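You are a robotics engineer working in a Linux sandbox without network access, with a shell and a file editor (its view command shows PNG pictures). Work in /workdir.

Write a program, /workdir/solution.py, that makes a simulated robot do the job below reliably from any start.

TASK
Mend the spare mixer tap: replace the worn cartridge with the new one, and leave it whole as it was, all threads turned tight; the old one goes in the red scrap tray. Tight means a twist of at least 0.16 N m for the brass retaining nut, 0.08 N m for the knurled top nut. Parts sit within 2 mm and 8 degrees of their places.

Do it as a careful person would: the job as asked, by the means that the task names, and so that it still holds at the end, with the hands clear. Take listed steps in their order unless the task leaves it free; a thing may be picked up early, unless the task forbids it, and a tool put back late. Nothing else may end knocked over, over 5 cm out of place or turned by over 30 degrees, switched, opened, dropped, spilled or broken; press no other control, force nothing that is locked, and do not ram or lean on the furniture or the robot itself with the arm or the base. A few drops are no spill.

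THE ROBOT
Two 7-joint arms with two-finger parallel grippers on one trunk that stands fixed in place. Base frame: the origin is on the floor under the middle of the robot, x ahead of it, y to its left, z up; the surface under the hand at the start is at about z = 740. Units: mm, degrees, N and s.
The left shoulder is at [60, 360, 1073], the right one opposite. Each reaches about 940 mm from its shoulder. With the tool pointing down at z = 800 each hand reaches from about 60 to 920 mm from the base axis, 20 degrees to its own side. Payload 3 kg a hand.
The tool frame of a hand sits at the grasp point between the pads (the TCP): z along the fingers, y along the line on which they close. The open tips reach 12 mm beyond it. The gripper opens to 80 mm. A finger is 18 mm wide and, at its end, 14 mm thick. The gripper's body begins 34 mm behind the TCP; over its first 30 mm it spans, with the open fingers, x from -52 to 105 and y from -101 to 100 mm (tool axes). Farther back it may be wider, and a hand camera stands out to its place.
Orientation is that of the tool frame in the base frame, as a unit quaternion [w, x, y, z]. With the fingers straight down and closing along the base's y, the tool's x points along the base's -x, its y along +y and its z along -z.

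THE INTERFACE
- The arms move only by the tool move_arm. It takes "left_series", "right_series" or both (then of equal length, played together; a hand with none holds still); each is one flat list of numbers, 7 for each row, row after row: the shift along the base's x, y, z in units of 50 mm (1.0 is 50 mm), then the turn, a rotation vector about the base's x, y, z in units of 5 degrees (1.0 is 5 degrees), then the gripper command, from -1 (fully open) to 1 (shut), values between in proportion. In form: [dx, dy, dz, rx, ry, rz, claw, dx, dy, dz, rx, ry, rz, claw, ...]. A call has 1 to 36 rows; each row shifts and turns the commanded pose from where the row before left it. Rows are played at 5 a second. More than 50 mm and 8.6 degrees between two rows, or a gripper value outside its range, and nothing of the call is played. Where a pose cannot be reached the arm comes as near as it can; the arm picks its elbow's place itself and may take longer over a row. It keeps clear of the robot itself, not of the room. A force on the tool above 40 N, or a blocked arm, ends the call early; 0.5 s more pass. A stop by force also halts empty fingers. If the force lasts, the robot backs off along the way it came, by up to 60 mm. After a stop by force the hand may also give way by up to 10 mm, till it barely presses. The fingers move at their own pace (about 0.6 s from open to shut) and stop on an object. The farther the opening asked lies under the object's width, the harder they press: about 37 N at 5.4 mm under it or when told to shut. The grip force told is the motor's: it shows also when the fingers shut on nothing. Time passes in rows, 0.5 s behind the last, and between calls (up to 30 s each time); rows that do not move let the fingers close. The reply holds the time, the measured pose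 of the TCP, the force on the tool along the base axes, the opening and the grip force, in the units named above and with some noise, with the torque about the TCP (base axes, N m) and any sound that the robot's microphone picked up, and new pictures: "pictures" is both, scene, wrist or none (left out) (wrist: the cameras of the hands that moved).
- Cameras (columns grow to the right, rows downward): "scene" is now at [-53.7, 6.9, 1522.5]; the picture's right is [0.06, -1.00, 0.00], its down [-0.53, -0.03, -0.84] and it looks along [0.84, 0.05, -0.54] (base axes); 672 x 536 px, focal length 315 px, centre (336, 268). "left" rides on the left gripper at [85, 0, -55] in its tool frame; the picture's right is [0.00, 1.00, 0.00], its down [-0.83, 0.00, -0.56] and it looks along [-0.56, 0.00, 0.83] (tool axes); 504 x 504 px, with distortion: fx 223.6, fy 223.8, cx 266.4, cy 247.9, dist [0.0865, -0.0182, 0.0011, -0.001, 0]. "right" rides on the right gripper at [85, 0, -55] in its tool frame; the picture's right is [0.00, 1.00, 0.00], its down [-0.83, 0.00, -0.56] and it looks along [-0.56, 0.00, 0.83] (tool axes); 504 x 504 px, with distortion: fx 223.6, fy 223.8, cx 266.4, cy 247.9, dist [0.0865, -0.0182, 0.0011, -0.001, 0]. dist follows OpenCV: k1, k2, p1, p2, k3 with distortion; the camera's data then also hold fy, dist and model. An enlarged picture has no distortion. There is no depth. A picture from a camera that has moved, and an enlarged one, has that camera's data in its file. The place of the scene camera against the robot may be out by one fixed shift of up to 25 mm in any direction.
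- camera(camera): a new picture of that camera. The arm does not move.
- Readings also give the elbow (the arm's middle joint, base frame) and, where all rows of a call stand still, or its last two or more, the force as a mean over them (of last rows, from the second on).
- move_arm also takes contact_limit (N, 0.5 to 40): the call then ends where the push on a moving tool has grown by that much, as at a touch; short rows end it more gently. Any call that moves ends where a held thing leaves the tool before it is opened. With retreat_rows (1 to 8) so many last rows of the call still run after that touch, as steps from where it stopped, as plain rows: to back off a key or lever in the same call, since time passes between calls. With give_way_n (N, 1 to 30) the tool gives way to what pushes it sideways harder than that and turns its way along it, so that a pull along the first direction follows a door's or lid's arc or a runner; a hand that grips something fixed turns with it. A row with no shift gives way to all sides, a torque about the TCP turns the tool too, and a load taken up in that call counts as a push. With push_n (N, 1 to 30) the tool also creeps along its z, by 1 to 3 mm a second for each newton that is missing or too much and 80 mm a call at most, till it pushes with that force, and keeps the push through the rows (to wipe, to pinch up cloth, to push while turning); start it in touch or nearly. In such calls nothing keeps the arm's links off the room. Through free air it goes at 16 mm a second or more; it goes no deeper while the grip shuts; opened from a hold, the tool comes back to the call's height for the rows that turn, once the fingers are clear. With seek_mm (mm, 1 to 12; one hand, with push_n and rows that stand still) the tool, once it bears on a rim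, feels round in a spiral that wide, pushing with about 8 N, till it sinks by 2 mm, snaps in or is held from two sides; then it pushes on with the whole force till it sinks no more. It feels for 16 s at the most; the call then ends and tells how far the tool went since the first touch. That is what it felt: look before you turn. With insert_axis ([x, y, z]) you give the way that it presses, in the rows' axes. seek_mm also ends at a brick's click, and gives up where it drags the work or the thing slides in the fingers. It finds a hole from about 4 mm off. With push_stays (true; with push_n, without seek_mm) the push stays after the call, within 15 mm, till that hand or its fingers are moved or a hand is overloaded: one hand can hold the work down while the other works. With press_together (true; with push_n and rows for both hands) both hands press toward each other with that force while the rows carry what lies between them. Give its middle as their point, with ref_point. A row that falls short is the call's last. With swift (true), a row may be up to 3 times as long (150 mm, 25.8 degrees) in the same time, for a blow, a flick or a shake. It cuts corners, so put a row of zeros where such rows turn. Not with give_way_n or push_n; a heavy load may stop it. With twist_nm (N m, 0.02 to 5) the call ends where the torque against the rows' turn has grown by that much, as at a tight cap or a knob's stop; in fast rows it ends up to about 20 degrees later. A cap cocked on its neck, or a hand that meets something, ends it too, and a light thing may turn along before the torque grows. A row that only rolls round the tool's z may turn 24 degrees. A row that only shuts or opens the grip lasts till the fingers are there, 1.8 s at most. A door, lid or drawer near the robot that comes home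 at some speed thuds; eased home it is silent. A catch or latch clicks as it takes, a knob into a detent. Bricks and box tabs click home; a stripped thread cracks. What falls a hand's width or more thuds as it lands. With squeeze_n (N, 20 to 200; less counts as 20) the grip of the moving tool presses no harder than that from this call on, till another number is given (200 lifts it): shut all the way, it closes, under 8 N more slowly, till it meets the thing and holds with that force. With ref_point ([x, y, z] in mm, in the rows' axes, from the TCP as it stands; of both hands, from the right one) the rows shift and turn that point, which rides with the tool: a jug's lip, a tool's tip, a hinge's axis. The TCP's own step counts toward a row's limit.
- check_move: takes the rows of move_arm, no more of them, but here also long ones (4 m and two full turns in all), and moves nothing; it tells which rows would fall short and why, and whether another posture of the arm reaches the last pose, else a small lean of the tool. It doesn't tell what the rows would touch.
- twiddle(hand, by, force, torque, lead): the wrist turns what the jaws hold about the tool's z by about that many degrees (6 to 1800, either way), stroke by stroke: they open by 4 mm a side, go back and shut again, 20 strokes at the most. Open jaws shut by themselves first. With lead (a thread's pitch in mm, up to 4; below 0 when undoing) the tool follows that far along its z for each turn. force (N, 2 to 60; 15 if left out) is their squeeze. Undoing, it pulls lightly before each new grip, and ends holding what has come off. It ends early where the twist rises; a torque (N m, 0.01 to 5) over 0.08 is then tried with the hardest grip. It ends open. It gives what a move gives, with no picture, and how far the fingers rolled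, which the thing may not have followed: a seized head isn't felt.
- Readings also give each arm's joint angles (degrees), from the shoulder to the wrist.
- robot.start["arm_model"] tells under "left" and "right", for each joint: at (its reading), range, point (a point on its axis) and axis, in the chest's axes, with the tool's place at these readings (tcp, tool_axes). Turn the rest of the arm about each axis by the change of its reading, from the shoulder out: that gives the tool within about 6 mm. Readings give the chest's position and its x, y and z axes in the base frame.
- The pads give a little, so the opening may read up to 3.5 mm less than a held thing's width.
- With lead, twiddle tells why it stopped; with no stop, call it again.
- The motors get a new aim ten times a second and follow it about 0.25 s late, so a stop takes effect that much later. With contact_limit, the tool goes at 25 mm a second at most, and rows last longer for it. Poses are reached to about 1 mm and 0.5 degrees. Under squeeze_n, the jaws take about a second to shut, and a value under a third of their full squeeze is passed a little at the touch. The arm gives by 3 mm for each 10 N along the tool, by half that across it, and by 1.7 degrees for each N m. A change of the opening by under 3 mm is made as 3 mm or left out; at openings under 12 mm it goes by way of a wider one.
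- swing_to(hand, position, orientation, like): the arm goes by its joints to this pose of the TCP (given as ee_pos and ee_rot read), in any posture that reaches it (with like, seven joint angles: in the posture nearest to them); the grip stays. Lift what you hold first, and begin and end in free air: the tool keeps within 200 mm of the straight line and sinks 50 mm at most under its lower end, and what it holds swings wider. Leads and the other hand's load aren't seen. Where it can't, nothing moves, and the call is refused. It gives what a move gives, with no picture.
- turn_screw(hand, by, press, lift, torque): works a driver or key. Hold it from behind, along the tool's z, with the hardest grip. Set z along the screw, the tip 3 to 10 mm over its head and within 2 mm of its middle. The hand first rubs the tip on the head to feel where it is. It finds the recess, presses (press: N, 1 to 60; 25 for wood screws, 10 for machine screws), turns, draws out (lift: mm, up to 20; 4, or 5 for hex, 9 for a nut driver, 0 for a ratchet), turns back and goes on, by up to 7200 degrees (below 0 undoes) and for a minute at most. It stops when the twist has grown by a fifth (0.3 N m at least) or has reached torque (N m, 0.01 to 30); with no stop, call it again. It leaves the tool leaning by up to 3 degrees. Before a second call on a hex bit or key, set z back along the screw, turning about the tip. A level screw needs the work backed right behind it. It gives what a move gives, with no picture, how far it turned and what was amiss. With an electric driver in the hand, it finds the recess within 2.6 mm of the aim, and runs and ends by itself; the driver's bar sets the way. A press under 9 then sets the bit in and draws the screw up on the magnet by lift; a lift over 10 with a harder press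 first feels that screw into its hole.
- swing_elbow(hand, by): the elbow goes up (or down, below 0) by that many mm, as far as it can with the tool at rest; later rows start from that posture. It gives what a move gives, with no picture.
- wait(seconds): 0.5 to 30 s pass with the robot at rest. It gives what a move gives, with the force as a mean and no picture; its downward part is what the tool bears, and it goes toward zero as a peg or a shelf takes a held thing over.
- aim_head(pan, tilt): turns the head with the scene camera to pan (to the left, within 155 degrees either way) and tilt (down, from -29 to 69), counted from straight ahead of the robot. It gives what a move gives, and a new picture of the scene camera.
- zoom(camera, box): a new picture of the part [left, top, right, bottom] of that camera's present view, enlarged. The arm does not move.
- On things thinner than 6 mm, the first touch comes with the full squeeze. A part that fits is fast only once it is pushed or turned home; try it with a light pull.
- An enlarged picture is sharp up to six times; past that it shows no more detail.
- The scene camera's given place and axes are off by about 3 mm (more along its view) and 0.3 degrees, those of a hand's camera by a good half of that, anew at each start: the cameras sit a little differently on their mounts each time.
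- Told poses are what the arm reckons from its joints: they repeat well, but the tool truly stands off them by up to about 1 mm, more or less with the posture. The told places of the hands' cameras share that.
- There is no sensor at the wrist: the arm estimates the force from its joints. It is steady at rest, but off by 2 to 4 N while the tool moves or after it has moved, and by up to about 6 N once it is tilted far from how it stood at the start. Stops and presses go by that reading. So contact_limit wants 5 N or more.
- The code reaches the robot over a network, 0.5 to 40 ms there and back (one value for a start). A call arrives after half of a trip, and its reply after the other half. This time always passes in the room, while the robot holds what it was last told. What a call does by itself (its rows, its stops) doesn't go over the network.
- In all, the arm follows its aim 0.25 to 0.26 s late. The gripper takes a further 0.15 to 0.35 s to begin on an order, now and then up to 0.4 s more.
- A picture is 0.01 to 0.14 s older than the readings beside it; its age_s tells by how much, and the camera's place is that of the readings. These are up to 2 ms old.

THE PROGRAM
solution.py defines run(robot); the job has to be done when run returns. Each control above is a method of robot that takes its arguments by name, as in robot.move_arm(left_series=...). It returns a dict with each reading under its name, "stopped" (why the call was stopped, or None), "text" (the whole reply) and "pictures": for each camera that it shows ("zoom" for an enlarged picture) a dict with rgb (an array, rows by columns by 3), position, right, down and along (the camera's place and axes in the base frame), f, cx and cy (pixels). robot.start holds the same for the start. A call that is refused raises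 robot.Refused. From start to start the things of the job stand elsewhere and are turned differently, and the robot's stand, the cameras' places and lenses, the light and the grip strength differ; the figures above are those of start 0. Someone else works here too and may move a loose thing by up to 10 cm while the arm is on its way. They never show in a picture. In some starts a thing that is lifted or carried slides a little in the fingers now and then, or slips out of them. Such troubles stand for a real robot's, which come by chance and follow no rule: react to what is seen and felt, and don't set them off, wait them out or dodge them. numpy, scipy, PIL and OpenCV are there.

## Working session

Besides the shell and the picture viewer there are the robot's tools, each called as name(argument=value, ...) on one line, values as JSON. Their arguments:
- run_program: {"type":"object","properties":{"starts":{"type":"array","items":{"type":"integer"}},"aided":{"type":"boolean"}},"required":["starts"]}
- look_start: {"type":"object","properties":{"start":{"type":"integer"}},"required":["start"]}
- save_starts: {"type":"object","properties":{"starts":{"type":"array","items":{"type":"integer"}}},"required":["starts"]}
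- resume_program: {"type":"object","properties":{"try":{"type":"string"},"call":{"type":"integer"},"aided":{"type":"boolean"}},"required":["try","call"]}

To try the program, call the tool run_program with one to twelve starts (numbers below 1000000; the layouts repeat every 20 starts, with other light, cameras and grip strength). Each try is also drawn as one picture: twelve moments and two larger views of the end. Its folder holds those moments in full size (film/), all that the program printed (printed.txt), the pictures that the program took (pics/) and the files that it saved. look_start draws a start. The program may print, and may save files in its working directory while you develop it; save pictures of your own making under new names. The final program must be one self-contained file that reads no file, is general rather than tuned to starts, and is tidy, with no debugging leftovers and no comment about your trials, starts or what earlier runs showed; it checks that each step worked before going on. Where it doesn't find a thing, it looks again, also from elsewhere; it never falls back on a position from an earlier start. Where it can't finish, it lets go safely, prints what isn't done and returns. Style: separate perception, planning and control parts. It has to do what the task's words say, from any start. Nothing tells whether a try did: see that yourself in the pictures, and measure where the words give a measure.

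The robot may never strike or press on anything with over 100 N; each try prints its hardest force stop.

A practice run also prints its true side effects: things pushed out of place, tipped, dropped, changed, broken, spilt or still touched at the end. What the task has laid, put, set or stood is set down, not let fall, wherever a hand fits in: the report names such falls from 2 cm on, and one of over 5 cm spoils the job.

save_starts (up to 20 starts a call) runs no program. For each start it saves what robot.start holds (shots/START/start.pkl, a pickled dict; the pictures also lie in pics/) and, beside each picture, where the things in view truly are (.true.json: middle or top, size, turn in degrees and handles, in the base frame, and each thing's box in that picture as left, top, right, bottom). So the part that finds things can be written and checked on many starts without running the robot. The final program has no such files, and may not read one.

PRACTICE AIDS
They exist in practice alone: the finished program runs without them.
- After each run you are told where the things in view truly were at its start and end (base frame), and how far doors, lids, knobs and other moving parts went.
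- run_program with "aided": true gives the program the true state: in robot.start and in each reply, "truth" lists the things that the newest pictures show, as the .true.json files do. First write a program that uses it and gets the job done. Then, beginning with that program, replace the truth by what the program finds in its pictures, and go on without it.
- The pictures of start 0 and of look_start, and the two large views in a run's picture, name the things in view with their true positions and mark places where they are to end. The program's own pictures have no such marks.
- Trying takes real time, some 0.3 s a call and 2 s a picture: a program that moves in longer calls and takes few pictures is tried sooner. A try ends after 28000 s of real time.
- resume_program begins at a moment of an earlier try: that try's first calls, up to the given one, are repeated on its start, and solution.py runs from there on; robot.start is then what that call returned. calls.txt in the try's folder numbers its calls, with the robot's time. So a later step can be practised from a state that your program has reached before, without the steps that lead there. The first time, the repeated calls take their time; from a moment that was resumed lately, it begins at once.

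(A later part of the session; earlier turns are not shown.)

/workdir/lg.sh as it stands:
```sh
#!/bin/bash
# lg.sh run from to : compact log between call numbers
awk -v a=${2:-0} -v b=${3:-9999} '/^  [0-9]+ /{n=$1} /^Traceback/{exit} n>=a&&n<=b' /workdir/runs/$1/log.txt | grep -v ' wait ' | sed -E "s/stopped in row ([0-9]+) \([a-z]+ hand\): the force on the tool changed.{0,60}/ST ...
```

```bash
cd /workdir && for s in 2 7 9; do echo == $s; n=$(grep -n '> install new' runs/026_start$s/log.txt | head -1 | cut -d: -f1); W=200 ./lg.sh 026_start$s | awk '/> install new/{f=1} f' | head -52; done
```

```text
== 2
> install new cartridge
> pick_up new cartridge 
 133 r n9 t 252.8 [420. -419.2 1049.6] yaw 0.1 tilt 0.1 q7 -7.1 F [1.6, 1.2, -0.2] Tz 0.07 w 65.9 g 0.1 
 134 l n11 t 256.0 [823.4 400.7 868.4] yaw 8.0 tilt 0.2 q7 1.7 F [-0.6, 1.2, 0.4] Tz 0.12 w 65.9 g 0.0 
 #136 fit_part<measure score 0.79 [824.36 401.96 754.19] yaw 9.1 tilt 0.0 
 137 l n2 t 258.8 [824.3 402.1 856.3] yaw 9.1 tilt 0.2 q7 2.5 F [0.6, 0.8, 1.6] Tz 0.1 w 44.9 g 0.0 
 139 l n12 cl: 10 t 262.8 [824.4 401.7 809.6] yaw 8.9 tilt 0.2 q7 2.4 F [0.3, 1.9, 0.9] Tz 0.06 w 44.9 g 0.1 
 140 l n1 squeeze_n: 200 t 264.4 [824.3 401.7 809.1] yaw 8.9 tilt 0.1 q7 2.4 F [-0.1, 1.9, 0.9] Tz 0.02 w 24.9 g 33.9 
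 141 l n13 cl: 15 t 267.6 [825. 401.7 831.4] yaw 8.9 tilt 0.2 q7 2.5 F [0.6, 1.7, -2.0] Tz 0.14 w 24.6 g 34.3 
 142 l n13 t 270.8 [810. 134.7 951.4] yaw -2.1 tilt 0.1 q7 13.5 F [0.3, 0.8, -0.3] Tz 0.16 w 24.5 g 33.8 
 #144 measure_stand<find_tap score 0.84 [810.52 134.58 748.35] yaw -2.2 tilt 0.0 
 #145 measure_neck<find_tap score 0.93 [810.4 134.58 748.92] yaw -2.2 tilt 0.0 
 #146 held_pose<check_load score 0.75 [809.8 134.8 895.41] yaw 5.6 tilt 0.4 
 = held new cartridge [0.11 0.21 56.39] [0.04 -0.38 7.67]
 147 l n1 t 272.9 [810.8 134.5 952.3] yaw -9.6 tilt 0.5 q7 6.4 F [0.1, 0.3, -0.8] Tz 0.02 w 24.5 g 33.5 
 149 l n19 cl: 12 t 277.6 [811.2 134.6 916.9] yaw -10.1 tilt 0.4 q7 5.9 F [1.9, 1.6, 0.2] Tz 0.17 w 24.5 g 34.0 [STOPF 15
! install new cartridge the new cartridge does not go on
> free_hands 
 150 r n1 t 279.4 [419.2 -419.7 1050.1] yaw 0.2 tilt 0.1 q7 -7.1 F [2.4, 0.5, 0.2] Tz 0.14 w 79.9 g 0.0 
 151 l n14 cl: 10 t 282.8 [811. 134.6 952.8] yaw -10.0 tilt 0.5 q7 6.0 F [1.5, 1.3, -0.1] Tz 0.08 w 24.5 g 33.9 
> set_down left 
 152 l n16 t 287.1 [621.2 427.1 832.5] yaw -1.9 tilt 0.3 q7 -12.8 F [0.3, 2.0, 0.8] Tz 0.08 w 24.5 g 33.8 
 #154 held_pose<check_load score 0.81 [620.58 427.34 776.38] yaw 6.3 tilt 0.2 
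 = held new cartridge [0.29 0.22 56.42] [0.06 -0.12 8.24]
 155 l n5 cl: 10 t 289.7 [621.7 427.3 808.3] yaw -1.9 tilt 0.3 q7 -13.3 F [0.6, 1.6, 0.0] Tz 0.0 w 24.5 g 33.7 
 156 l n13 cl: 7 t 291.6 [622.1 427.4 805.9] yaw -1.9 tilt 0.3 q7 -13.3 F [0.4, 2.6, 0.7] Tz -0.04 w 24.5 g 34.2 [STOPF 7
 157 l n4 t 293.1 [621.5 427. 833.1] yaw -1.3 tilt 0.3 q7 -12.2 F [0.6, 1.6, -0.3] Tz 0.12 w 40.5 g 0.1 
> install new cartridge
> pick_up new cartridge 
 158 l n3 t 295.0 [620.7 427.1 863.1] yaw 6.4 tilt 0.3 q7 -4.5 F [0.1, 1.4, 0.0] Tz 0.05 w 65.5 g 0.0 
 #160 fit_part<measure score 0.90 [621.26 427.71 749.4 ] yaw 7.0 tilt 0.0 
 161 l n2 t 297.8 [620.8 427.8 852. ] yaw 6.8 tilt 0.2 q7 -4.4 F [0.1, 1.5, 0.5] Tz 0.09 w 44.5 g 0.1 
 163 l n12 cl: 10 t 301.7 [620.8 427.1 804.9] yaw 7.3 tilt 0.2 q7 -5.0 F [0.3, 1.7, 0.7] Tz 0.12 w 44.5 g 0.0 
 164 l n1 squeeze_n: 200 t 303.5 [620.8 427.6 804.8] yaw 7.3 tilt 0.2 q7 -5.0 F [0.2, 1.5, 0.4] Tz 0.11 w 24.9 g 34.2 
 165 l n13 cl: 15 t 306.6 [621.1 427.3 826.5] yaw 7.3 tilt 0.2 q7 -4.5 F [0.7, 0.7, -1.8] Tz -0.03 w 24.9 g 34.1 
 166 l n16 t 310.4 [810.7 134.8 953.2] yaw -2.3 tilt 0.3 q7 13.9 F [0.5, 2.1, -0.1] Tz -0.09 w 24.9 g 33.8 
 #168 measure_stand<find_tap score 0.85 [810.6 134.37 748.3 ] yaw -2.2 tilt 0.0 
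 #169 measure_neck<find_tap score 0.89 [810.31 134.42 749.07] yaw -2.2 tilt 0.0 
 #170 held_pose<check_load score 0.78 [811.14 134.6 897.54] yaw -3.6 tilt 1.4 
 = held new cartridge [-0.4 -0.09 55.46] [-0.12 -1.05 -1.34]
 171 l n1 t 312.5 [810.8 134.4 953.1] yaw -0.9 tilt 1.0 q7 15.2 F [0.7, 1.4, -0.6] Tz -0.05 w 24.9 g 33.4 
 173 l n20 cl: 12 t 317.4 [811.6 134.7 915.6] yaw -1.0 tilt 0.9 q7 15.1 F [2.2, 0.6, 0.2] Tz 0.18 w 24.9 g 34.0 [STOPF 17
! install new cartridge the new cartridge does not go on
> free_hands 
 174 r n1 t 318.2 [419.8 -419.2 1049.7] yaw 0.2 tilt 0.1 q7 -7.1 F [0.9, -0.4, 0.6] Tz 0.09 w 79.9 g 0.0 
 175 l n14 cl: 10 t 321.5 [810.8 134.6 953. ] yaw -1.0 tilt 1.0 q7 15.2 F [0.5, 2.3, -1.7] Tz 0.06 w 24.9 g 34.3 
> set_down left 
 176 l n16 t 326.1 [621.1 427.5 831.7] yaw -2.2 tilt 1.1 q7 -12.1 F [1.0, 0.9, -0.5] Tz 0.0 w 24.9 g 33.8 
 #178 held_pose<check_load score 0.81 [620.22 427.24 776.65] yaw -2.8 tilt 0.3 
 = held new cartridge [-0.34 -0.07 55.35] [-0.13 -1.05 -0.63]
 179 l n5 cl: 10 t 328.8 [621.5 427.1 807.3] yaw -2.2 tilt 1.3 q7 -12.4 F [0.0, 1.2, 0.1] Tz 0.14 w 24.9 g 33.8 
 180 l n13 cl: 7 t 330.7 [621.7 427. 804.7] yaw -2.2 tilt 1.3 q7 -12.4 F [1.5, 1.3, 0.7] Tz 0.14 w 24.9 g 33.9 [STOPF 7
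== 7
> install new cartridge
> pick_up new cartridge 
 133 r n8 t 245.3 [419.6 -419.7 1048.5] yaw -0.2 tilt 0.4 q7 -6.0 F [0.0, -0.9, -1.6] Tz -0.12 w 65.9 g 0.1 
 134 l n8 t 248.6 [690. 389.9 864.5] yaw 2.9 tilt 0.4 q7 -6.7 F [1.2, -1.5, -2.0] Tz -0.12 w 65.9 g 0.1 
 #136 fit_part<measure score 0.81 [692.07 387.35 750.9 ] yaw 3.2 tilt 0.0 
 137 l n2 t 252.2 [692.1 386.1 852.1] yaw 2.9 tilt 0.3 q7 -7.1 F [0.5, 0.0, -1.6] Tz -0.04 w 44.8 g 0.0 
 139 l n12 cl: 10 t 256.1 [692.1 386.2 805.9] yaw 3.4 tilt 0.3 q7 -7.6 F [2.2, -1.7, -2.1] Tz 0.04 w 44.8 g 0.2 
 140 l n1 squeeze_n: 200 t 257.8 [692. 386.3 805.4] yaw 3.4 tilt 0.3 q7 -7.7 F [2.2, -1.9, -2.1] Tz -0.02 w 25.0 g 30.7 
 141 l n13 cl: 15 t 260.9 [692.7 386. 827.6] yaw 3.4 tilt 0.2 q7 -7.0 F [1.2, -1.1, -3.2] Tz -0.14 w 25.0 g 31.3 
 142 l n14 t 264.2 [684.3 97.9 948.9] yaw -1.1 tilt 0.0 q7 18.3 F [3.0, -0.6, -4.8] Tz -0.24 w 25.0 g 31.2 
 #144 measure_stand<find_tap score 0.72 [683.78 99.89 746.05] yaw -1.2 tilt 0.0 
 #145 measure_neck<find_tap score 0.94 [684.22 99.86 745.76] yaw -1.2 tilt 0.0 
 #146 held_pose<check_load score 0.73 [684.67 98.61 894.31] yaw 1.2 tilt 0.2 
 = held new cartridge [-0.47 0.32 54.39] [0.22 -0.23 2.34]
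 147 l n1 t 266.4 [684.1 99.8 948.1] yaw -3.2 tilt 0.1 q7 16.2 F [2.9, -1.7, -5.7] Tz -0.03 w 25.0 g 30.9 
 149 l n20 cl: 12 t 271.1 [684.7 99.8 909.9] yaw -3.7 tilt 0.0 q7 15.4 F [4.9, -1.9, -4.7] Tz -0.09 w 25.0 g 31.4 [STOPF 16
 150 l n36 cl: 30 t 278.9 [685.2 99.1 886.6] yaw -3.7 tilt 0.3 q7 15.4 F [-3.4, -0.1, 15.6] Tz -0.08 w 25.0 g 30.8 
 151 l n12 cl: 30 t 281.8 [685.7 99.1 886.6] yaw -3.7 tilt 0.2 q7 15.6 F [-1.1, -1.5, -0.5] Tz -0.08 w 25.0 g 30.9 [stopped in row 12 (left hand): the force on the tool passed its limit at 47 N (the r
! install new cartridge the left arm was stopped: stopped in row 12 (left hand): the force on the tool passed its limit at 47 N (the readings are from after the stop); the commanded pose is now the me
> free_hands 
 152 r n1 t 282.9 [419.7 -419.4 1049.8] yaw 0.2 tilt 0.2 q7 -6.3 F [0.6, 0.7, -1.0] Tz -0.04 w 80.0 g 0.1 
 153 l n20 cl: 10 t 284.6 [685.7 99.1 886.6] yaw -3.7 tilt 0.3 q7 15.6 F [-0.7, -2.0, -5.4] Tz -0.15 w 25.0 g 31.5 [STOPF 6
 154 l n5 t 286.5 [684.7 99.5 948.8] yaw -3.0 tilt 0.3 q7 16.7 F [-0.3, -0.2, -1.6] Tz -0.16 w 41.0 g 0.0 
> install new cartridge
> take_off new cartridge
 155 l n2 t 287.8 [685.1 99.4 949.9] yaw -1.1 tilt 0.1 q7 18.4 F [-0.3, -0.5, -1.3] Tz -0.15 w 65.9 g 0.0 
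 #157 measure_stand<find_tap score 0.59 [683.87 99.7 746.44] yaw -1.3 tilt 0.0 
 #157 measure_stand<find_tap score 0.59 [683.91 99.68 746.27] yaw -1.2 tilt 0.0 
 #158 measure_neck<find_tap score 0.59 [684.37 99.69 745.69] yaw -1.3 tilt 0.0 
 #158 fit_part<<genexpr> score 0.77 [684.82 99.33 833.42] yaw -1.5 tilt 0.0 
 = seat new cartridge [-0.61 0.16 87.32] yaw -2.5 tilt 1.7 rise 0.94
 159 l n2 t 290.6 [686.7 98.8 935.6] yaw -3.9 tilt 1.8 q7 15.8 F [1.1, -0.6, -0.3] Tz -0.11 w 44.8 g 0.1 
 161 l n12 cl: 10 t 294.6 [685.6 98.7 887.8] yaw -3.9 tilt 1.8 q7 15.6 F [1.1, -0.2, -1.9] Tz -0.03 w 44.8 g 0.1 
 162 l n1 squeeze_n: 200 t 296.2 [685.6 98.9 888.1] yaw -3.9 tilt 1.8 q7 15.6 F [0.9, 0.6, -1.6] Tz -0.09 w 25.0 g 31.0 
 163 l n23 cl: 21 t 301.3 [685.7 98.5 950.1] yaw -3.9 tilt 1.8 q7 16.2 F [0.2, -0.1, -3.5] Tz -0.05 w 25.0 g 30.7 
 164 l n1 t 302.0 [685.5 99.8 949.8] yaw -1.4 tilt 0.4 q7 18.2 F [1.6, 0.6, -2.5] Tz -0.1 w 25.0 g 31.9 
 #166 measure_stand<find_tap score 0.76 [683.79 99.65 745.91] yaw -1.5 tilt 0.0 
 #167 measure_neck<find_tap score 0.95 [684.2 99.58 745.95] yaw -1.5 tilt 0.0 
 #168 held_pose<check_load score 0.78 [684.88 99.25 894.23] yaw -2.3 tilt 0.6 
 = held new cartridge [-0.5 0.09 55.57] [0.07 -0.65 -0.76]
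 169 l n1 t 304.1 [684.5 99.5 949.5] yaw -1.0 tilt 0.7 q7 18.8 F [1.4, -0.2, -2.1] Tz -0.16 w 25.0 g 32.0 
 171 l n20 cl: 12 t 309.4 [686.3 99.2 906.8] yaw -0.6 tilt 0.6 q7 18.6 F [2.3, -1.4, -2.3] Tz 0.03 w 25.0 g 30.8 [STOPF 19
 172 l n36 cl: 30 t 317.1 [685.8 99.1 887.6] yaw -0.6 tilt 0.4 q7 18.6 F [1.7, 0.0, -1.7] Tz 0.04 w 25.0 g 31.4 [STOPF 35
 173 l n5 t 319.0 [683.4 100. 949.5] yaw -0.6 tilt 0.7 q7 19.1 F [1.2, -1.9, -0.8] Tz -0.22 w 41.0 g 0.0 
 174 l n2 t 320.3 [683.3 99.8 949.5] yaw -1.4 tilt 0.7 q7 18.6 F [0.3, -1.8, -0.3] Tz -0.19 w 65.9 g 0.1 
 #176 measure_stand<find_tap score 0.60 [683.86 99.86 746.52] yaw -1.3 tilt 0.0 
 #176 measure_stand<find_tap score 0.60 [683.87 99.86 746.25] yaw -1.2 tilt 0.0 
 #177 measure_neck<find_tap score 0.56 [684.27 99.91 745.84] yaw -1.2 tilt 0.0 
 #177 fit_part<<genexpr> score 0.77 [684.56 99.54 834.24] yaw 1.4 tilt 0.0 
 = seat new cartridge [-0.97 -0.09 87.29] yaw 0.7 tilt 2.3 rise 1.07
> install brass nut
> pick_up brass nut 
== 9
> install new cartridge
> pick_up new cartridge 
 128 l n13 t 230.1 [682.5 577.8 852.3] yaw 13.3 tilt 0.1 q7 -10.7 F [-1.7, 0.4, -0.7] Tz 0.14 w 65.8 g 0.1 
 #130 fit_part<measure score 0.77 [682.4 576.9 739.85] yaw 14.5 tilt 0.0 
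 131 l n2 t 232.9 [682.5 576.6 841.2] yaw 14.4 tilt 0.3 q7 -9.7 F [-1.6, -1.9, 0.1] Tz 0.2 w 44.7 g 0.1 
 133 l n12 cl: 10 t 236.8 [682.2 577.2 794.3] yaw 14.4 tilt 0.3 q7 -10.3 F [-1.8, -1.1, -0.9] Tz 0.27 w 44.7 g 0.0 
 134 l n1 squeeze_n: 200 t 238.0 [682.1 576.9 794.2] yaw 14.4 tilt 0.3 q7 -10.2 F [-0.9, -0.6, -1.2] Tz 0.23 w 24.7 g 40.7 
 135 l n13 cl: 15 t 241.1 [682.5 576.9 816.2] yaw 14.4 tilt 0.3 q7 -9.9 F [-1.4, -1.0, -1.8] Tz -0.12 w 24.7 g 41.1 
 136 l n14 t 245.2 [701.4 306.7 938.4] yaw 4.5 tilt 0.2 q7 8.4 F [-0.6, -0.2, -1.3] Tz 0.02 w 24.7 g 41.0 
 #138 measure_stand<find_tap score 0.85 [702.79 305.67 734.4 ] yaw 4.7 tilt 0.0 
 #139 measure_neck<find_tap score 0.89 [702.74 305.61 734.65] yaw 4.7 tilt 0.0 
 #140 held_pose<check_load score 0.81 [702.71 306.96 883.58] yaw 4.8 tilt 0.7 
 = held new cartridge [-1.11 -0.04 54.82] [-0.14 -0.6 0.34]
 141 l n1 t 248.0 [702.5 304.1 938.8] yaw 4.4 tilt 0.7 q7 8.6 F [-1.5, 0.9, -1.3] Tz 0.12 w 24.7 g 40.8 
 143 l n20 cl: 12 t 252.8 [702.9 304.3 900.1] yaw 4.5 tilt 0.7 q7 8.4 F [-0.2, -0.5, 0.6] Tz 0.12 w 24.7 g 40.7 [STOPF 16
! install new cartridge the new cartridge does not go on
> free_hands 
 144 r n1 t 254.2 [419.2 -421. 1050.4] yaw 0.2 tilt 0.4 q7 -1.1 F [2.0, 1.5, -0.1] Tz -0.22 w 80.1 g 0.1 
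 145 l n15 cl: 10 t 257.7 [702.5 304.6 939. ] yaw 4.5 tilt 0.7 q7 8.6 F [-0.7, -0.5, -1.2] Tz -0.03 w 24.7 g 41.2 
> set_down left 
 146 l n13 t 261.5 [514.8 140. 817.7] yaw 4.4 tilt 0.8 q7 31.6 F [0.0, -0.7, 0.6] Tz 0.17 w 24.7 g 41.0 
 #148 held_pose<check_load score 0.87 [515.09 139.81 763.31] yaw 5.5 tilt 0.3 
 = held new cartridge [-1.15 -0.03 54.58] [-0.15 -0.83 1.18]
 149 l n6 cl: 10 t 264.3 [515. 140.1 792.7] yaw 4.4 tilt 0.8 q7 31.9 F [-0.5, -1.5, 0.4] Tz 0.17 w 24.7 g 40.6 
 150 l n13 cl: 7 t 266.3 [515.6 139.6 789.1] yaw 4.4 tilt 0.8 q7 32.0 F [-0.1, -1.4, 1.8] Tz 0.1 w 24.7 g 40.7 [STOPF 8
 151 l n4 t 267.8 [515.3 140.1 817.6] yaw 4.4 tilt 0.8 q7 31.5 F [-0.9, -1.3, -1.0] Tz 0.04 w 40.8 g 0.1 
> install new cartridge
> pick_up new cartridge 
 152 l n3 t 269.7 [514.5 140.1 848.9] yaw 5.8 tilt 0.3 q7 33.6 F [-0.8, 0.2, -1.7] Tz -0.03 w 65.8 g 0.1 
 #154 fit_part<measure score 0.88 [515.07 139.8 734.33] yaw 4.4 tilt 0.0 
 155 l n2 t 272.4 [514.6 140.1 836.6] yaw 4.4 tilt 0.4 q7 31.6 F [-0.5, 0.0, 0.8] Tz 0.16 w 44.7 g 0.1 
 157 l n12 cl: 10 t 276.3 [515. 139.7 789.6] yaw 4.4 tilt 0.2 q7 33.1 F [-1.9, -0.7, -0.6] Tz 0.23 w 44.7 g 0.1 
 158 l n1 squeeze_n: 200 t 277.4 [515. 139.6 789.6] yaw 4.4 tilt 0.2 q7 33.1 F [-1.9, -0.6, -0.6] Tz 0.2 w 24.7 g 40.9 
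 159 l n13 cl: 15 t 280.5 [515.2 140. 811.9] yaw 4.4 tilt 0.2 q7 32.7 F [-1.9, -0.8, -0.4] Tz -0.03 w 24.7 g 40.9 
 160 l n13 t 283.6 [703.1 306.3 938.2] yaw 4.7 tilt 0.1 q7 8.6 F [-2.2, -0.8, -0.1] Tz 0.07 w 24.7 g 41.0 
 #162 measure_stand<find_tap score 0.78 [702.74 305.67 734.44] yaw 4.5 tilt 0.0 
 #163 measure_neck<find_tap score 0.87 [702.79 305.55 734.67] yaw 4.5 tilt 0.0 
 #164 held_pose<check_load score 0.81 [703.31 305.95 883.24] yaw 4.7 tilt 0.2 
 = held new cartridge [-0.52 0.01 55.16] [0.01 -0.2 0.03]
 165 l n1 t 285.6 [702.8 305.9 938.3] yaw 4.7 tilt 0.0 q7 8.7 F [-2.1, -0.7, 0.1] Tz 0.07 w 24.7 g 40.8 
 167 l n20 cl: 12 t 290.6 [704. 305.3 898.3] yaw 4.7 tilt 0.1 q7 8.6 F [1.7, -0.8, -2.8] Tz 0.19 w 24.7 g 40.9 [STOPF 17
 168 l n36 cl: 30 t 298.3 [703.5 305.3 876. ] yaw 4.8 tilt 0.2 q7 8.6 F [-8.5, 0.5, 22.9] Tz 0.22 w 24.7 g 40.8 
 169 l n10 cl: 30 t 300.9 [704.1 305.1 875.1] yaw 4.8 tilt 0.1 q7 8.6 F [-6.4, -1.0, 4.8] Tz 0.23 w 24.7 g 41.5 [stopped in row 10 (left hand): the force on the tool passed its limit at 48 N (the read
! install new cartridge the left arm was stopped: stopped in row 10 (left hand): the force on the tool passed its limit at 48 N (the readings are from after the stop); the commanded pose is now the me
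> free_hands 
 170 r n2 t 301.8 [419.2 -420.7 1050.2] yaw 0.2 tilt 0.4 q7 -1.1 F [1.6, 1.0, 0.8] Tz -0.31 w 80.1 g 0.1 
 171 l n20 cl: 10 t 303.5 [704.1 305.2 875.2] yaw 4.8 tilt 0.1 q7 8.7 F [-3.6, -0.8, -0.4] Tz 0.15 w 24.7 g 41.3 [STOPF 6
 172 l n4 t 305.0 [702.7 305.3 938.3] yaw 4.8 tilt 0.1 q7 8.9 F [-2.4, -1.3, -1.0] Tz -0.09 w 40.8 g 0.1 
> install new cartridge
> take_off new cartridge
 173 l n2 t 306.3 [703.7 305.3 938.7] yaw 4.8 tilt 0.1 q7 8.9 F [-3.0, -1.2, -0.9] Tz -0.1 w 65.8 g 0.0 
 #175 measure_stand<find_tap score 0.60 [702.61 305.45 734.5 ] yaw 4.9 tilt 0.0 
```

```bash
cd /workdir && for s in 1; do echo == $s; W=200 ./lg.sh 026_start$s | awk '/> install lever/{f=1} /> install top/{exit} f' | grep -v measure_stand | head -60; done; echo == 0;  W=200 ./lg.sh 026_start0 | grep -B12 -A45 'slipped out' | head -90
```

```text
== 1
> install lever
> pick_up lever 
 212 l n8 t 397.5 [522.9 260.8 787.6] yaw 7.1 tilt 0.3 q7 13.2 F [-1.7, -0.5, -1.7] Tz -0.07 w 64.3 g 0.1 
 #214 fit_part<measure score 0.91 [523.68 260.14 734.51] yaw 6.7 tilt 0.0 
 215 l n2 t 399.9 [524.3 260.5 775.2] yaw 7.1 tilt 0.3 q7 13.6 F [-1.1, -0.3, -0.2] Tz -0.06 w 61.4 g 0.0 
 217 l n7 cl: 10 t 402.9 [524.2 260.5 748.5] yaw 6.7 tilt 0.3 q7 12.5 F [-2.4, 0.2, 0.3] Tz 0.04 w 61.4 g 0.1 
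 218 l n1 squeeze_n: 200 t 404.7 [524.2 260.6 748.6] yaw 6.7 tilt 0.3 q7 12.4 F [-2.4, 0.3, 0.3] Tz 0.04 w 41.4 g 33.1 
 219 l n13 cl: 15 t 407.9 [523.6 260.5 770.4] yaw 6.7 tilt 0.3 q7 13.1 F [-2.3, -0.1, -2.2] Tz -0.11 w 41.4 g 33.3 
 220 l n14 t 411.2 [735.5 179. 938.3] yaw 6.7 tilt 0.2 q7 19.3 F [-1.9, -1.4, -0.7] Tz -0.06 w 41.4 g 32.6 
 #223 measure_neck<find_tap score 0.37 [735.52 177.72 730.48] yaw 6.7 tilt 0.0 
 #224 held_pose<check_load score 0.85 [733.93 179.07 924.2 ] yaw 7.6 tilt 0.3 
 = held lever [0.61 -0.02 13.9 ] [-0.22 -0.21 0.96]
 225 l n1 t 413.5 [735.9 179.1 938. ] yaw 6.1 tilt 0.4 q7 18.7 F [-1.6, 0.2, 0.2] Tz -0.01 w 41.4 g 32.9 
 227 l n14 cl: 12 t 417.8 [735.6 178.9 902. ] yaw 5.6 tilt 0.4 q7 17.2 F [-3.0, -2.6, 5.6] Tz -0.04 w 41.4 g 33.0 
! install lever the lever does not go on
> free_hands 
 228 r n1 t 419.0 [419.6 -420.3 1050.8] yaw 0.0 tilt 0.3 q7 -5.6 F [1.2, 0.6, -1.1] Tz -0.07 w 79.9 g 0.1 
 229 l n15 cl: 10 t 422.5 [735.6 179.3 937.8] yaw 5.6 tilt 0.4 q7 17.6 F [-0.7, -0.3, -1.3] Tz -0.1 w 41.4 g 32.7 
> set_down left 
 230 l n14 t 426.5 [524.2 260.3 775.8] yaw 6.7 tilt 0.3 q7 12.4 F [-1.4, -0.2, -1.0] Tz 0.11 w 41.4 g 32.7 
 #232 held_pose<check_load score 0.84 [523.53 260.19 761.56] yaw 7.8 tilt 0.3 
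 = held lever [0.52 -0.02 13.94] [-0.22 -0.31 1.16]
 233 l n6 cl: 10 t 429.4 [524.9 260.4 750.6] yaw 6.7 tilt 0.3 q7 11.7 F [-1.3, -1.8, 0.8] Tz -0.07 w 41.4 g 33.1 
 234 l n13 cl: 7 t 431.0 [524.7 260.4 748.7] yaw 6.7 tilt 0.3 q7 11.7 F [-0.5, -1.0, 2.6] Tz 0.05 w 41.4 g 33.1 [STOPF 5
 235 l n4 t 432.5 [524. 259.5 774.9] yaw 7.5 tilt 0.5 q7 13.1 F [-0.8, -1.2, -0.7] Tz -0.07 w 57.4 g 0.0 
> install lever
> pick_up lever 
 236 l n3 t 434.4 [523.2 259.5 786.2] yaw 8.0 tilt 0.3 q7 14.1 F [-0.1, -0.5, -0.3] Tz -0.02 w 66.4 g 0.0 
 #238 fit_part<measure score 0.93 [524.39 260.38 734.71] yaw 8.0 tilt 0.0 
 239 l n2 t 437.1 [524.2 260.2 775.5] yaw 8.0 tilt 0.2 q7 13.6 F [-3.2, -1.4, 1.6] Tz -0.04 w 61.4 g 0.0 
 241 l n7 cl: 10 t 440.0 [524.9 260. 747.9] yaw 8.0 tilt 0.2 q7 12.8 F [-1.2, -1.6, 1.7] Tz 0.04 w 61.4 g 0.1 
 242 l n1 squeeze_n: 200 t 441.7 [524.8 260. 748.1] yaw 8.0 tilt 0.2 q7 13.4 F [-2.7, -0.5, -1.0] Tz 0.01 w 41.4 g 33.1 
 243 l n13 cl: 15 t 444.8 [524.3 260.3 770.3] yaw 8.0 tilt 0.2 q7 14.1 F [-2.6, 0.1, 0.6] Tz 0.01 w 41.4 g 33.3 
 244 l n14 t 448.1 [734.5 178.1 938.5] yaw 6.7 tilt 0.2 q7 19.2 F [-1.2, 0.2, -0.3] Tz -0.04 w 41.4 g 33.3 
 #247 measure_neck<find_tap score 0.78 [734.33 178.54 734.1 ] yaw 6.5 tilt 0.0 
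 #248 held_pose<check_load score 0.84 [734.47 178.56 924.72] yaw 6.3 tilt 0.2 
 = held lever [0.54 -0.03 13.28] [-0.23 -0.22 -0.38]
 249 l n1 t 450.4 [735. 178.6 938. ] yaw 6.7 tilt 0.2 q7 19.2 F [-1.5, 0.4, -0.1] Tz 0.0 w 41.4 g 33.0 
 251 l n14 cl: 12 t 454.8 [735.3 178.7 899. ] yaw 7.1 tilt 0.4 q7 19.3 F [-0.2, -1.5, 0.8] Tz 0.05 w 41.4 g 32.7 
 252 l n17 cl: 14 t 458.2 [735.6 178. 894.7] yaw 7.1 tilt 0.1 q7 19.3 F [-0.8, -0.4, 1.0] Tz -0.01 w 41.4 g 33.0 [STOPF 14
 253 l n4 t 459.9 [734.6 178.4 937.2] yaw 7.1 tilt 0.5 q7 19.5 F [-1.7, -0.4, -0.2] Tz -0.07 w 57.4 g 0.1 
 254 l n2 t 461.2 [734.1 178.6 938. ] yaw 6.7 tilt 0.3 q7 19.0 F [-0.3, -0.3, 0.5] Tz -0.07 w 66.4 g 0.1 
 #257 measure_neck<find_tap score 0.60 [734.81 178.23 735.66] yaw 6.9 tilt 0.0 
 #257 fit_part<<genexpr> score 0.58 [734.52 178.08 882.75] yaw 6.8 tilt 0.0 
 #257 fit_part<<genexpr> score 0.58 [734.47 178.07 882.88] yaw 9.6 tilt 0.0 
 #257 fit_part<<genexpr> score 0.68 [734.54 178.06 882.83] yaw 6.8 tilt 2.0 
 #257 fit_part<<genexpr> score 0.88 [735.3 178.15 882.05] yaw 6.3 tilt 5.0 
 = seat lever [0.48 -0.14 146.38] yaw -0.5 tilt 5.0 rise 0.04
== 0
 #212 measure_neck<find_tap score 0.83 [825.01 118.65 738.65] yaw -3.8 tilt 0.0 
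 #212 fit_part<<genexpr> score 0.83 [825.12 118.7 867. ] yaw -4.1 tilt 0.0 
 = seat dome cover [0.11 0.05 128.34] yaw -0.3 tilt 0.0 rise 0.2
> install lever
> pick_up lever 
 213 l n9 t 400.9 [636.4 310.8 790.9] yaw -3.0 tilt 0.3 q7 0.3 F [1.1, -0.2, 0.2] Tz 0.16 w 67.0 g 0.0 
 #215 fit_part<measure score 0.95 [635.65 310.66 739.37] yaw -3.5 tilt 0.0 
 216 l n2 t 403.7 [636. 310.4 779.2] yaw -3.6 tilt 0.4 q7 -0.1 F [0.6, -1.4, -0.5] Tz 0.26 w 62.0 g 0.0 
 218 l n7 cl: 10 t 406.6 [635.9 310.2 753.3] yaw -3.4 tilt 0.2 q7 0.2 F [0.8, 0.2, 0.0] Tz 0.35 w 62.0 g 0.0 
 219 l n1 squeeze_n: 200 t 408.2 [635.7 310.1 752.8] yaw -3.4 tilt 0.2 q7 0.3 F [0.4, -0.4, 0.0] Tz 0.35 w 41.5 g 37.3 
 220 l n13 cl: 15 t 411.4 [636.2 310.4 774.6] yaw -3.4 tilt 0.2 q7 0.3 F [-0.8, -0.2, -1.0] Tz -0.13 w 41.5 g 36.6 
 221 l n15 t 413.2 [647.4 298.6 931.3] yaw -3.4 tilt 0.4 q7 2.1 F [0.9, -0.4, 1.1] Tz 0.25 w 0.0 g 29.1 [stopped in row 7 (left hand): the held thing left the tool; the commanded pose is now the measu
! find_tap the lever slipped out of the fingers
> free_hands 
 222 l n1 t 414.3 [647.7 298.8 931.1] yaw -3.6 tilt 0.3 q7 2.0 F [0.9, -0.2, 0.7] Tz 0.21 w 16.1 g 0.0 
 223 r n1 t 415.5 [419.8 -419.8 1049.8] yaw -0.1 tilt 0.3 q7 -6.4 F [-1.4, 1.7, 0.4] Tz -0.22 w 79.7 g 0.1 
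> hunt lever
 224 l n2 t 417.2 [647.3 298.1 951.7] yaw 0.1 tilt 0.1 q7 5.7 F [1.0, 0.4, -0.6] Tz 0.2 w 65.7 g 0.0 
 #226 sweep<spot_stray score 0.51 [629.32 195.73 763.43] yaw 133.6 tilt 6.0 (480 guesses 5.0s)
 #227 spot_stray<hunt score 0.72 [633.96 190. 738.54] yaw -47.6 tilt 1.1 (360 guesses 1.5s)
> install lever
> pick_up lever 
 228 l n6 t 426.5 [635.6 188.8 791.9] yaw -47.5 tilt 1.2 q7 -26.8 F [0.5, -0.1, 0.0] Tz 0.3 w 65.7 g 0.1 
 #230 fit_part<measure score 0.91 [634.35 190.04 739.57] yaw -47.9 tilt 1.1 
 231 l n2 t 429.1 [635.1 189.8 779.9] yaw -47.5 tilt 1.2 q7 -26.7 F [1.3, 0.3, 0.3] Tz 0.2 w 61.7 g 0.0 
 233 l n7 cl: 10 t 432.0 [634.4 189.7 753.4] yaw -48.0 tilt 1.2 q7 -26.7 F [0.8, 0.3, 0.6] Tz 0.21 w 61.7 g 0.1 
 234 l n1 squeeze_n: 200 t 433.7 [634.3 189.6 753.4] yaw -48.0 tilt 1.2 q7 -26.7 F [0.8, 0.2, 0.7] Tz 0.22 w 41.5 g 36.7 
 235 l n13 cl: 15 t 436.8 [634.7 189.6 775.3] yaw -48.0 tilt 1.2 q7 -27.0 F [1.2, 0.1, -0.8] Tz 0.04 w 41.5 g 37.2 
 236 l n13 t 439.9 [814.6 121.1 943.9] yaw -4.1 tilt 0.0 q7 13.9 F [0.4, 0.2, -0.4] Tz 0.06 w 41.5 g 36.7 
 #238 measure_stand<find_tap score 0.85 [825. 118.76 737.9 ] yaw -3.5 tilt 0.0 
 #239 measure_neck<find_tap score 0.16 [822.75 117.14 737.3 ] yaw -3.5 tilt 0.0 
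 #240 held_pose<check_load score 0.86 [815.33 121.61 928.88] yaw -3.7 tilt 3.0 
 = held lever [-0.43 0.04 13.92] [0.07 -2.99 0.44]
 241 l n1 t 442.0 [820.1 120. 944. ] yaw -4.1 tilt 1.5 q7 13.5 F [0.4, 0.3, 0.0] Tz 0.31 w 41.5 g 36.6 [left hand out of reach, approached as far as the arm can: row 1 (row 1: the arm is stretched; sh
! install lever the left arm was stopped: out of reach
> free_hands 
 242 r n1 t 442.7 [419.8 -419.8 1049.8] yaw -0.1 tilt 0.3 q7 -6.4 F [-0.9, 1.5, 0.7] Tz -0.19 w 79.7 g 0.1 
 243 l n2 cl: 10 t 443.6 [820.2 119.9 940.8] yaw -4.2 tilt 1.6 q7 13.5 F [0.5, 0.1, 0.0] Tz 0.4 w 41.5 g 36.8 
> set_down left 
 244 l n15 t 448.0 [636.6 310.7 777.7] yaw -3.6 tilt 3.0 q7 1.3 F [1.2, -0.7, -0.6] Tz 0.42 w 41.5 g 36.8 
 #246 held_pose<check_load score 0.85 [636.25 310.84 764.13] yaw -3.7 tilt 0.3 
 = held lever [-0.47 0.06 13.96] [0.09 -3.01 -0.12]
 247 l n5 cl: 10 t 450.6 [636.7 310.8 754.5] yaw -3.6 tilt 3.0 q7 1.3 F [-0.3, 0.7, 0.3] Tz 0.34 w 41.5 g 36.8 
 248 l n13 cl: 7 t 452.3 [637. 310.8 753.4] yaw -3.6 tilt 2.9 q7 1.0 F [0.0, 0.1, 0.9] Tz 0.54 w 41.5 g 36.9 [STOPF 6
 249 l n4 t 454.0 [636.3 310.6 779.6] yaw -3.1 tilt 3.3 q7 1.4 F [0.9, 0.8, 0.0] Tz 0.14 w 57.4 g 0.0 
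> install lever
> pick_up lever 
 250 l n3 t 455.9 [636.2 311. 790.2] yaw -3.6 tilt 0.4 q7 1.5 F [0.5, 0.3, -0.7] Tz 0.1 w 66.3 g 0.1 
 #252 fit_part<measure score 0.96 [636.86 311.14 739.2 ] yaw -2.6 tilt 0.0 
 253 l n2 t 458.5 [636.6 310.7 780.1] yaw -2.6 tilt 0.1 q7 1.9 F [0.2, 0.2, 1.2] Tz 0.48 w 61.4 g 0.1 
 255 l n7 cl: 10 t 461.4 [636.8 311. 753. ] yaw -2.6 tilt 0.1 q7 1.9 F [0.5, -0.1, 0.7] Tz 0.47 w 61.4 g 0.0 
 256 l n1 squeeze_n: 200 t 463.3 [636.8 311.1 753. ] yaw -2.7 tilt 0.1 q7 1.8 F [0.6, 0.1, 0.7] Tz 0.46 w 41.5 g 36.8 
 257 l n13 cl: 15 t 466.4 [637. 311.1 775.3] yaw -2.7 tilt 0.1 q7 1.9 F [0.9, 0.1, -2.3] Tz -0.01 w 41.5 g 36.8 
 258 l n15 t 469.9 [815. 122.4 942.7] yaw -3.6 tilt 0.2 q7 14.6 F [0.9, -0.1, -0.8] Tz 0.14 w 41.5 g 36.9 
 #260 measure_stand<find_tap score 0.86 [824.51 118.75 738.42] yaw -3.7 tilt 0.0 
 #261 measure_neck<find_tap score 0.84 [824.12 118.9 739.4 ] yaw -3.7 tilt 0.0 
 #262 held_pose<check_load score 0.85 [814.91 122.6 928.64] yaw -3.8 tilt 0.4 
 = held lever [0.19 0.05 13.86] [0. -0.28 -0.25]
```

```bash
cd /workdir && W=200 ./lg.sh 026_start0 262 300| head -32; echo ==5; W=200 ./lg.sh 026_start5 | grep -B6 -A16 'slipped out' | head -40; echo == 2;  W=200 ./lg.sh 026_start2 | grep -B6 -A22 'slipped out' | head -40
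```

```text
 263 l n1 t 472.4 [824. 118.6 942.5] yaw -3.6 tilt 0.4 q7 14.5 F [0.3, -0.7, -0.4] Tz 0.21 w 41.5 g 37.6 
 265 l n13 cl: 12 t 476.5 [824.7 118.4 905.4] yaw -3.4 tilt 0.3 q7 14.7 F [1.9, -0.3, -0.2] Tz 0.46 w 41.5 g 37.0 
 266 l n17 cl: 14 t 480.4 [824.9 118.2 899.6] yaw -3.6 tilt 0.2 q7 14.7 F [1.0, -0.2, 0.2] Tz 0.4 w 41.5 g 37.4 [STOPF 17
 267 l n4 t 482.1 [823.5 119.4 942.6] yaw -3.6 tilt 0.3 q7 14.5 F [1.0, -0.2, 0.2] Tz 0.2 w 57.4 g 0.1 
 268 l n2 t 483.6 [813.9 122.3 943.7] yaw -3.6 tilt 0.3 q7 14.6 F [0.7, -0.1, -0.7] Tz 0.36 w 66.3 g 0.2 
 #270 measure_stand<find_tap score 0.59 [824.2 118.27 738.82] yaw -3.7 tilt 0.0 
 #270 measure_stand<find_tap score 0.61 [824.1 118.31 739.15] yaw -3.6 tilt 0.0 
 #271 measure_neck<find_tap score 0.58 [825.02 118.26 740.68] yaw -3.6 tilt 0.0 
 #271 fit_part<<genexpr> score 0.58 [825.09 118.21 887.67] yaw -3.8 tilt 0.0 
 #271 fit_part<<genexpr> score 0.52 [824.67 118.24 887.83] yaw -0.7 tilt 0.0 
 #271 fit_part<<genexpr> score 0.58 [824.57 118.23 887.6 ] yaw -3.7 tilt 2.0 
 #271 fit_part<<genexpr> score 0.64 [824.35 118.19 887.97] yaw -3.8 tilt 2.0 
 #271 fit_part<<genexpr> score 0.88 [825.1 118.15 887.31] yaw -3.9 tilt 5.0 
 = seat lever [0.28 0.02 146.48] yaw -0.4 tilt 5.6 rise 0.46
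> install top nut
> pick_up top nut 
 272 l n9 t 488.6 [630.7 236. 784.5] yaw -3.6 tilt 0.4 q7 9.5 F [0.8, -0.9, 1.3] Tz 0.24 w 66.3 g 0.0 
 #274 fit_part<measure score 0.90 [634.51 237.13 738.14] yaw -3.7 tilt 0.0 
! pick_up top nut there is no room for a hand at the top nut
> free_hands 
 275 l n3 t 493.1 [630.5 236.1 784.3] yaw -3.6 tilt 0.4 q7 9.6 F [0.5, -1.2, 0.6] Tz 0.29 w 80.0 g 0.2 
 276 r n1 t 493.9 [419.8 -419.7 1049.8] yaw -0.1 tilt 0.3 q7 -6.4 F [-1.4, 2.2, -0.5] Tz -0.05 w 79.7 g 0.0 
> install top nut
> pick_up top nut 
! pick_up top nut there is no room for a hand at the top nut
> free_hands 
 277 l n2 t 497.2 [630.5 236.1 784.3] yaw -3.6 tilt 0.4 q7 9.6 F [0.5, -1.1, 0.5] Tz 0.3 w 80.0 g 0.0 
 278 r n1 t 498.0 [419.8 -419.8 1049.8] yaw -0.1 tilt 0.3 q7 -6.4 F [-1.5, 2.2, -0.4] Tz -0.04 w 79.7 g 0.1 
> install top nut
> pick_up top nut 
! pick_up top nut there is no room for a hand at the top nut
> free_hands 
==5
 113 r n2 t 220.2 [609.3 -28.6 850.2] yaw -1.4 tilt 0.8 q7 39.7 F [1.0, 0.3, 1.1] Tz -0.09 w 44.9 g 0.1 
 115 r n12 cl: 10 t 224.2 [611. -28.9 803.9] yaw -1.5 tilt 0.8 q7 40.4 F [-0.2, -0.9, 1.3] Tz 0.03 w 44.9 g 0.0 
 116 r n1 squeeze_n: 200 t 225.9 [611.1 -28.9 803.9] yaw -1.5 tilt 0.8 q7 40.4 F [-0.4, -1.0, 3.8] Tz 0.02 w 24.8 g 42.2 
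 117 r n13 cl: 15 t 229.0 [611.4 -28.7 824.9] yaw -1.5 tilt 0.8 q7 40.0 F [0.5, 0.1, -1.4] Tz -0.04 w 24.8 g 42.1 
> find_tray right
 118 r n10 t 230.3 [660.3 -72.7 872.3] yaw -1.3 tilt 0.5 q7 32.6 F [-0.1, 0.3, 0.4] Tz -0.24 w 0.0 g 29.7 [stopped in row 4 (right hand): the held thing left the tool; the commanded pose is now the me
! find_tray right the worn cartridge slipped out of the fingers
> free_hands 
 119 l n1 t 232.2 [420.3 419.5 1050.5] yaw -0.3 tilt 0.4 q7 -5.2 F [1.4, -0.1, -0.2] Tz 0.07 w 56.8 g 0.1 
 120 r n1 t 233.4 [660.2 -72.9 872.1] yaw -1.3 tilt 0.6 q7 32.8 F [0.2, -0.1, 0.3] Tz -0.18 w 15.8 g 0.1 
> hunt worn cartridge
 121 r n10 t 235.9 [419.5 -419.7 1050. ] yaw 0.0 tilt 0.5 q7 -8.3 F [0.8, -0.4, -0.3] Tz -0.16 w 15.8 g 0.1 
 122 l n13 t 239.3 [659.3 -73.6 961.5] yaw -0.3 tilt 0.6 q7 40.0 F [2.5, -1.9, -1.0] Tz -0.18 w 65.7 g 0.0 
 #124 sweep<spot_stray score 0.36 [638.35 -55.11 772.27] yaw 146.2 tilt 88.0 (144 guesses 1.5s)
 #125 spot_stray<hunt score 0.35 [639.27 -53.53 759.95] yaw 147.9 tilt 87.3 
 #125 spot_stray<hunt score 0.40 [600.9 -52.67 851.57] yaw 18.7 tilt 19.7 (432 guesses 1.4s)
 126 l n4 t 245.3 [510.4 -72.9 961.4] yaw -0.3 tilt 0.2 q7 48.1 F [1.5, -0.8, -0.6] Tz -0.02 w 65.7 g 0.0 
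 #128 sweep<spot_stray score 0.33 [639.66 -52.78 766.32] yaw 149.0 tilt 89.6 (144 guesses 1.5s)
 129 l n11 t 250.8 [419.2 419.2 1049.4] yaw 0.0 tilt 0.3 q7 -3.9 F [2.6, -0.1, -0.7] Tz -0.11 w 65.7 g 0.1 
 130 r n8 t 253.7 [660.1 -221.9 961.4] yaw -0.0 tilt 0.0 q7 15.4 F [-1.0, -1.1, -0.3] Tz -0.09 w 66.3 g 0.1 
 #132 sweep<spot_stray score 0.25 [762.61 -135.32 766.62] yaw 37.0 tilt 8.7 (144 guesses 1.5s)
 133 r n7 t 258.3 [419.9 -420. 1049.5] yaw 0.0 tilt 0.3 q7 -8.3 F [0.4, 0.5, -1.1] Tz -0.15 w 66.3 g 0.0 
 134 l n9 t 261.4 [660.6 77.3 962. ] yaw -0.1 tilt 0.1 q7 27.1 F [0.7, -2.1, -0.7] Tz 0.04 w 65.7 g 0.1 
== 2
 #232 fit_part<measure score 0.92 [620.31 427.34 748.67] yaw -2.1 tilt 0.0 
 233 l n2 t 415.5 [619.8 426.4 850.9] yaw -2.4 tilt 0.2 q7 -11.0 F [1.2, 2.0, 0.5] Tz 0.04 w 44.9 g 0.0 
 235 l n12 cl: 10 t 419.5 [620.6 427.1 804.4] yaw -2.3 tilt 0.2 q7 -11.4 F [0.9, 1.9, 0.9] Tz 0.04 w 44.9 g 0.1 
 236 l n1 squeeze_n: 200 t 420.6 [619.8 427. 803.6] yaw -2.3 tilt 0.3 q7 -11.4 F [-0.4, 2.2, 0.5] Tz -0.06 w 24.9 g 34.0 
 237 l n13 cl: 15 t 423.7 [620.5 426.8 826.3] yaw -2.3 tilt 0.3 q7 -11.1 F [-0.7, 1.5, -0.7] Tz -0.06 w 17.1 g 0.1 
 238 l n16 t 427.5 [810.1 134.8 953. ] yaw -2.2 tilt 0.2 q7 15.1 F [0.6, 1.9, -0.7] Tz 0.08 w 8.0 g 33.8 
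! find_tap the new cartridge slipped out of the fingers
> free_hands 
 239 l n1 t 428.6 [809.8 134.2 952. ] yaw -2.2 tilt 0.1 q7 15.1 F [0.4, 2.0, -0.4] Tz 0.11 w 23.9 g 0.0 
 240 r n1 t 429.3 [419.8 -418.9 1049.9] yaw 0.2 tilt 0.1 q7 -7.0 F [0.4, 0.5, 0.0] Tz -0.01 w 79.9 g 0.0 
> hunt new cartridge
 241 l n1 t 431.0 [809.9 134.2 952.2] yaw -2.2 tilt 0.1 q7 15.1 F [0.4, 2.1, -0.4] Tz 0.12 w 66.4 g 0.0 
 #243 measure_stand<find_tap score 0.77 [810.57 134.6 748.7 ] yaw -2.2 tilt 0.0 
 #244 measure_neck<find_tap score 0.73 [810.47 134.6 749.1 ] yaw -2.2 tilt 0.0 
 #244 fit_part<<genexpr> score 0.16 [808.67 134.13 834.99] yaw -6.1 tilt 0.0 
 #244 fit_part<<genexpr> score 0.24 [806.16 136.88 848.89] yaw 15.1 tilt 0.0 
 245 l n1 t 433.3 [809.7 134.1 962.4] yaw -0.2 tilt 0.1 q7 17.1 F [0.3, 2.0, -0.5] Tz 0.27 w 66.4 g 0.0 
 #247 sweep<spot_stray score 0.38 [743.55 125.67 777.49] yaw -92.7 tilt 88.7 (144 guesses 1.5s)
 #248 spot_stray<hunt score 0.52 [743.24 125.55 765.3 ] yaw -92.1 tilt 89.7 
 #248 spot_stray<hunt score 0.46 [741.19 101.71 856.35] yaw -93.8 tilt 18.9 (432 guesses 1.4s)
> install new cartridge
> pick_up new cartridge 
! pick_up new cartridge there is no room for a hand at the new cartridge
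> free_hands 
 249 l n3 t 439.9 [809.9 135.2 963. ] yaw -0.2 tilt 0.1 q7 17.0 F [1.4, 1.5, 0.0] Tz 0.23 w 79.9 g 0.2 
 250 r n2 t 440.8 [419.7 -419. 1049.9] yaw 0.2 tilt 0.1 q7 -7.1 F [0.4, 0.4, -0.1] Tz -0.02 w 79.9 g 0.0 
> install new cartridge
> pick_up new cartridge 
! pick_up new cartridge there is no room for a hand at the new cartridge
```

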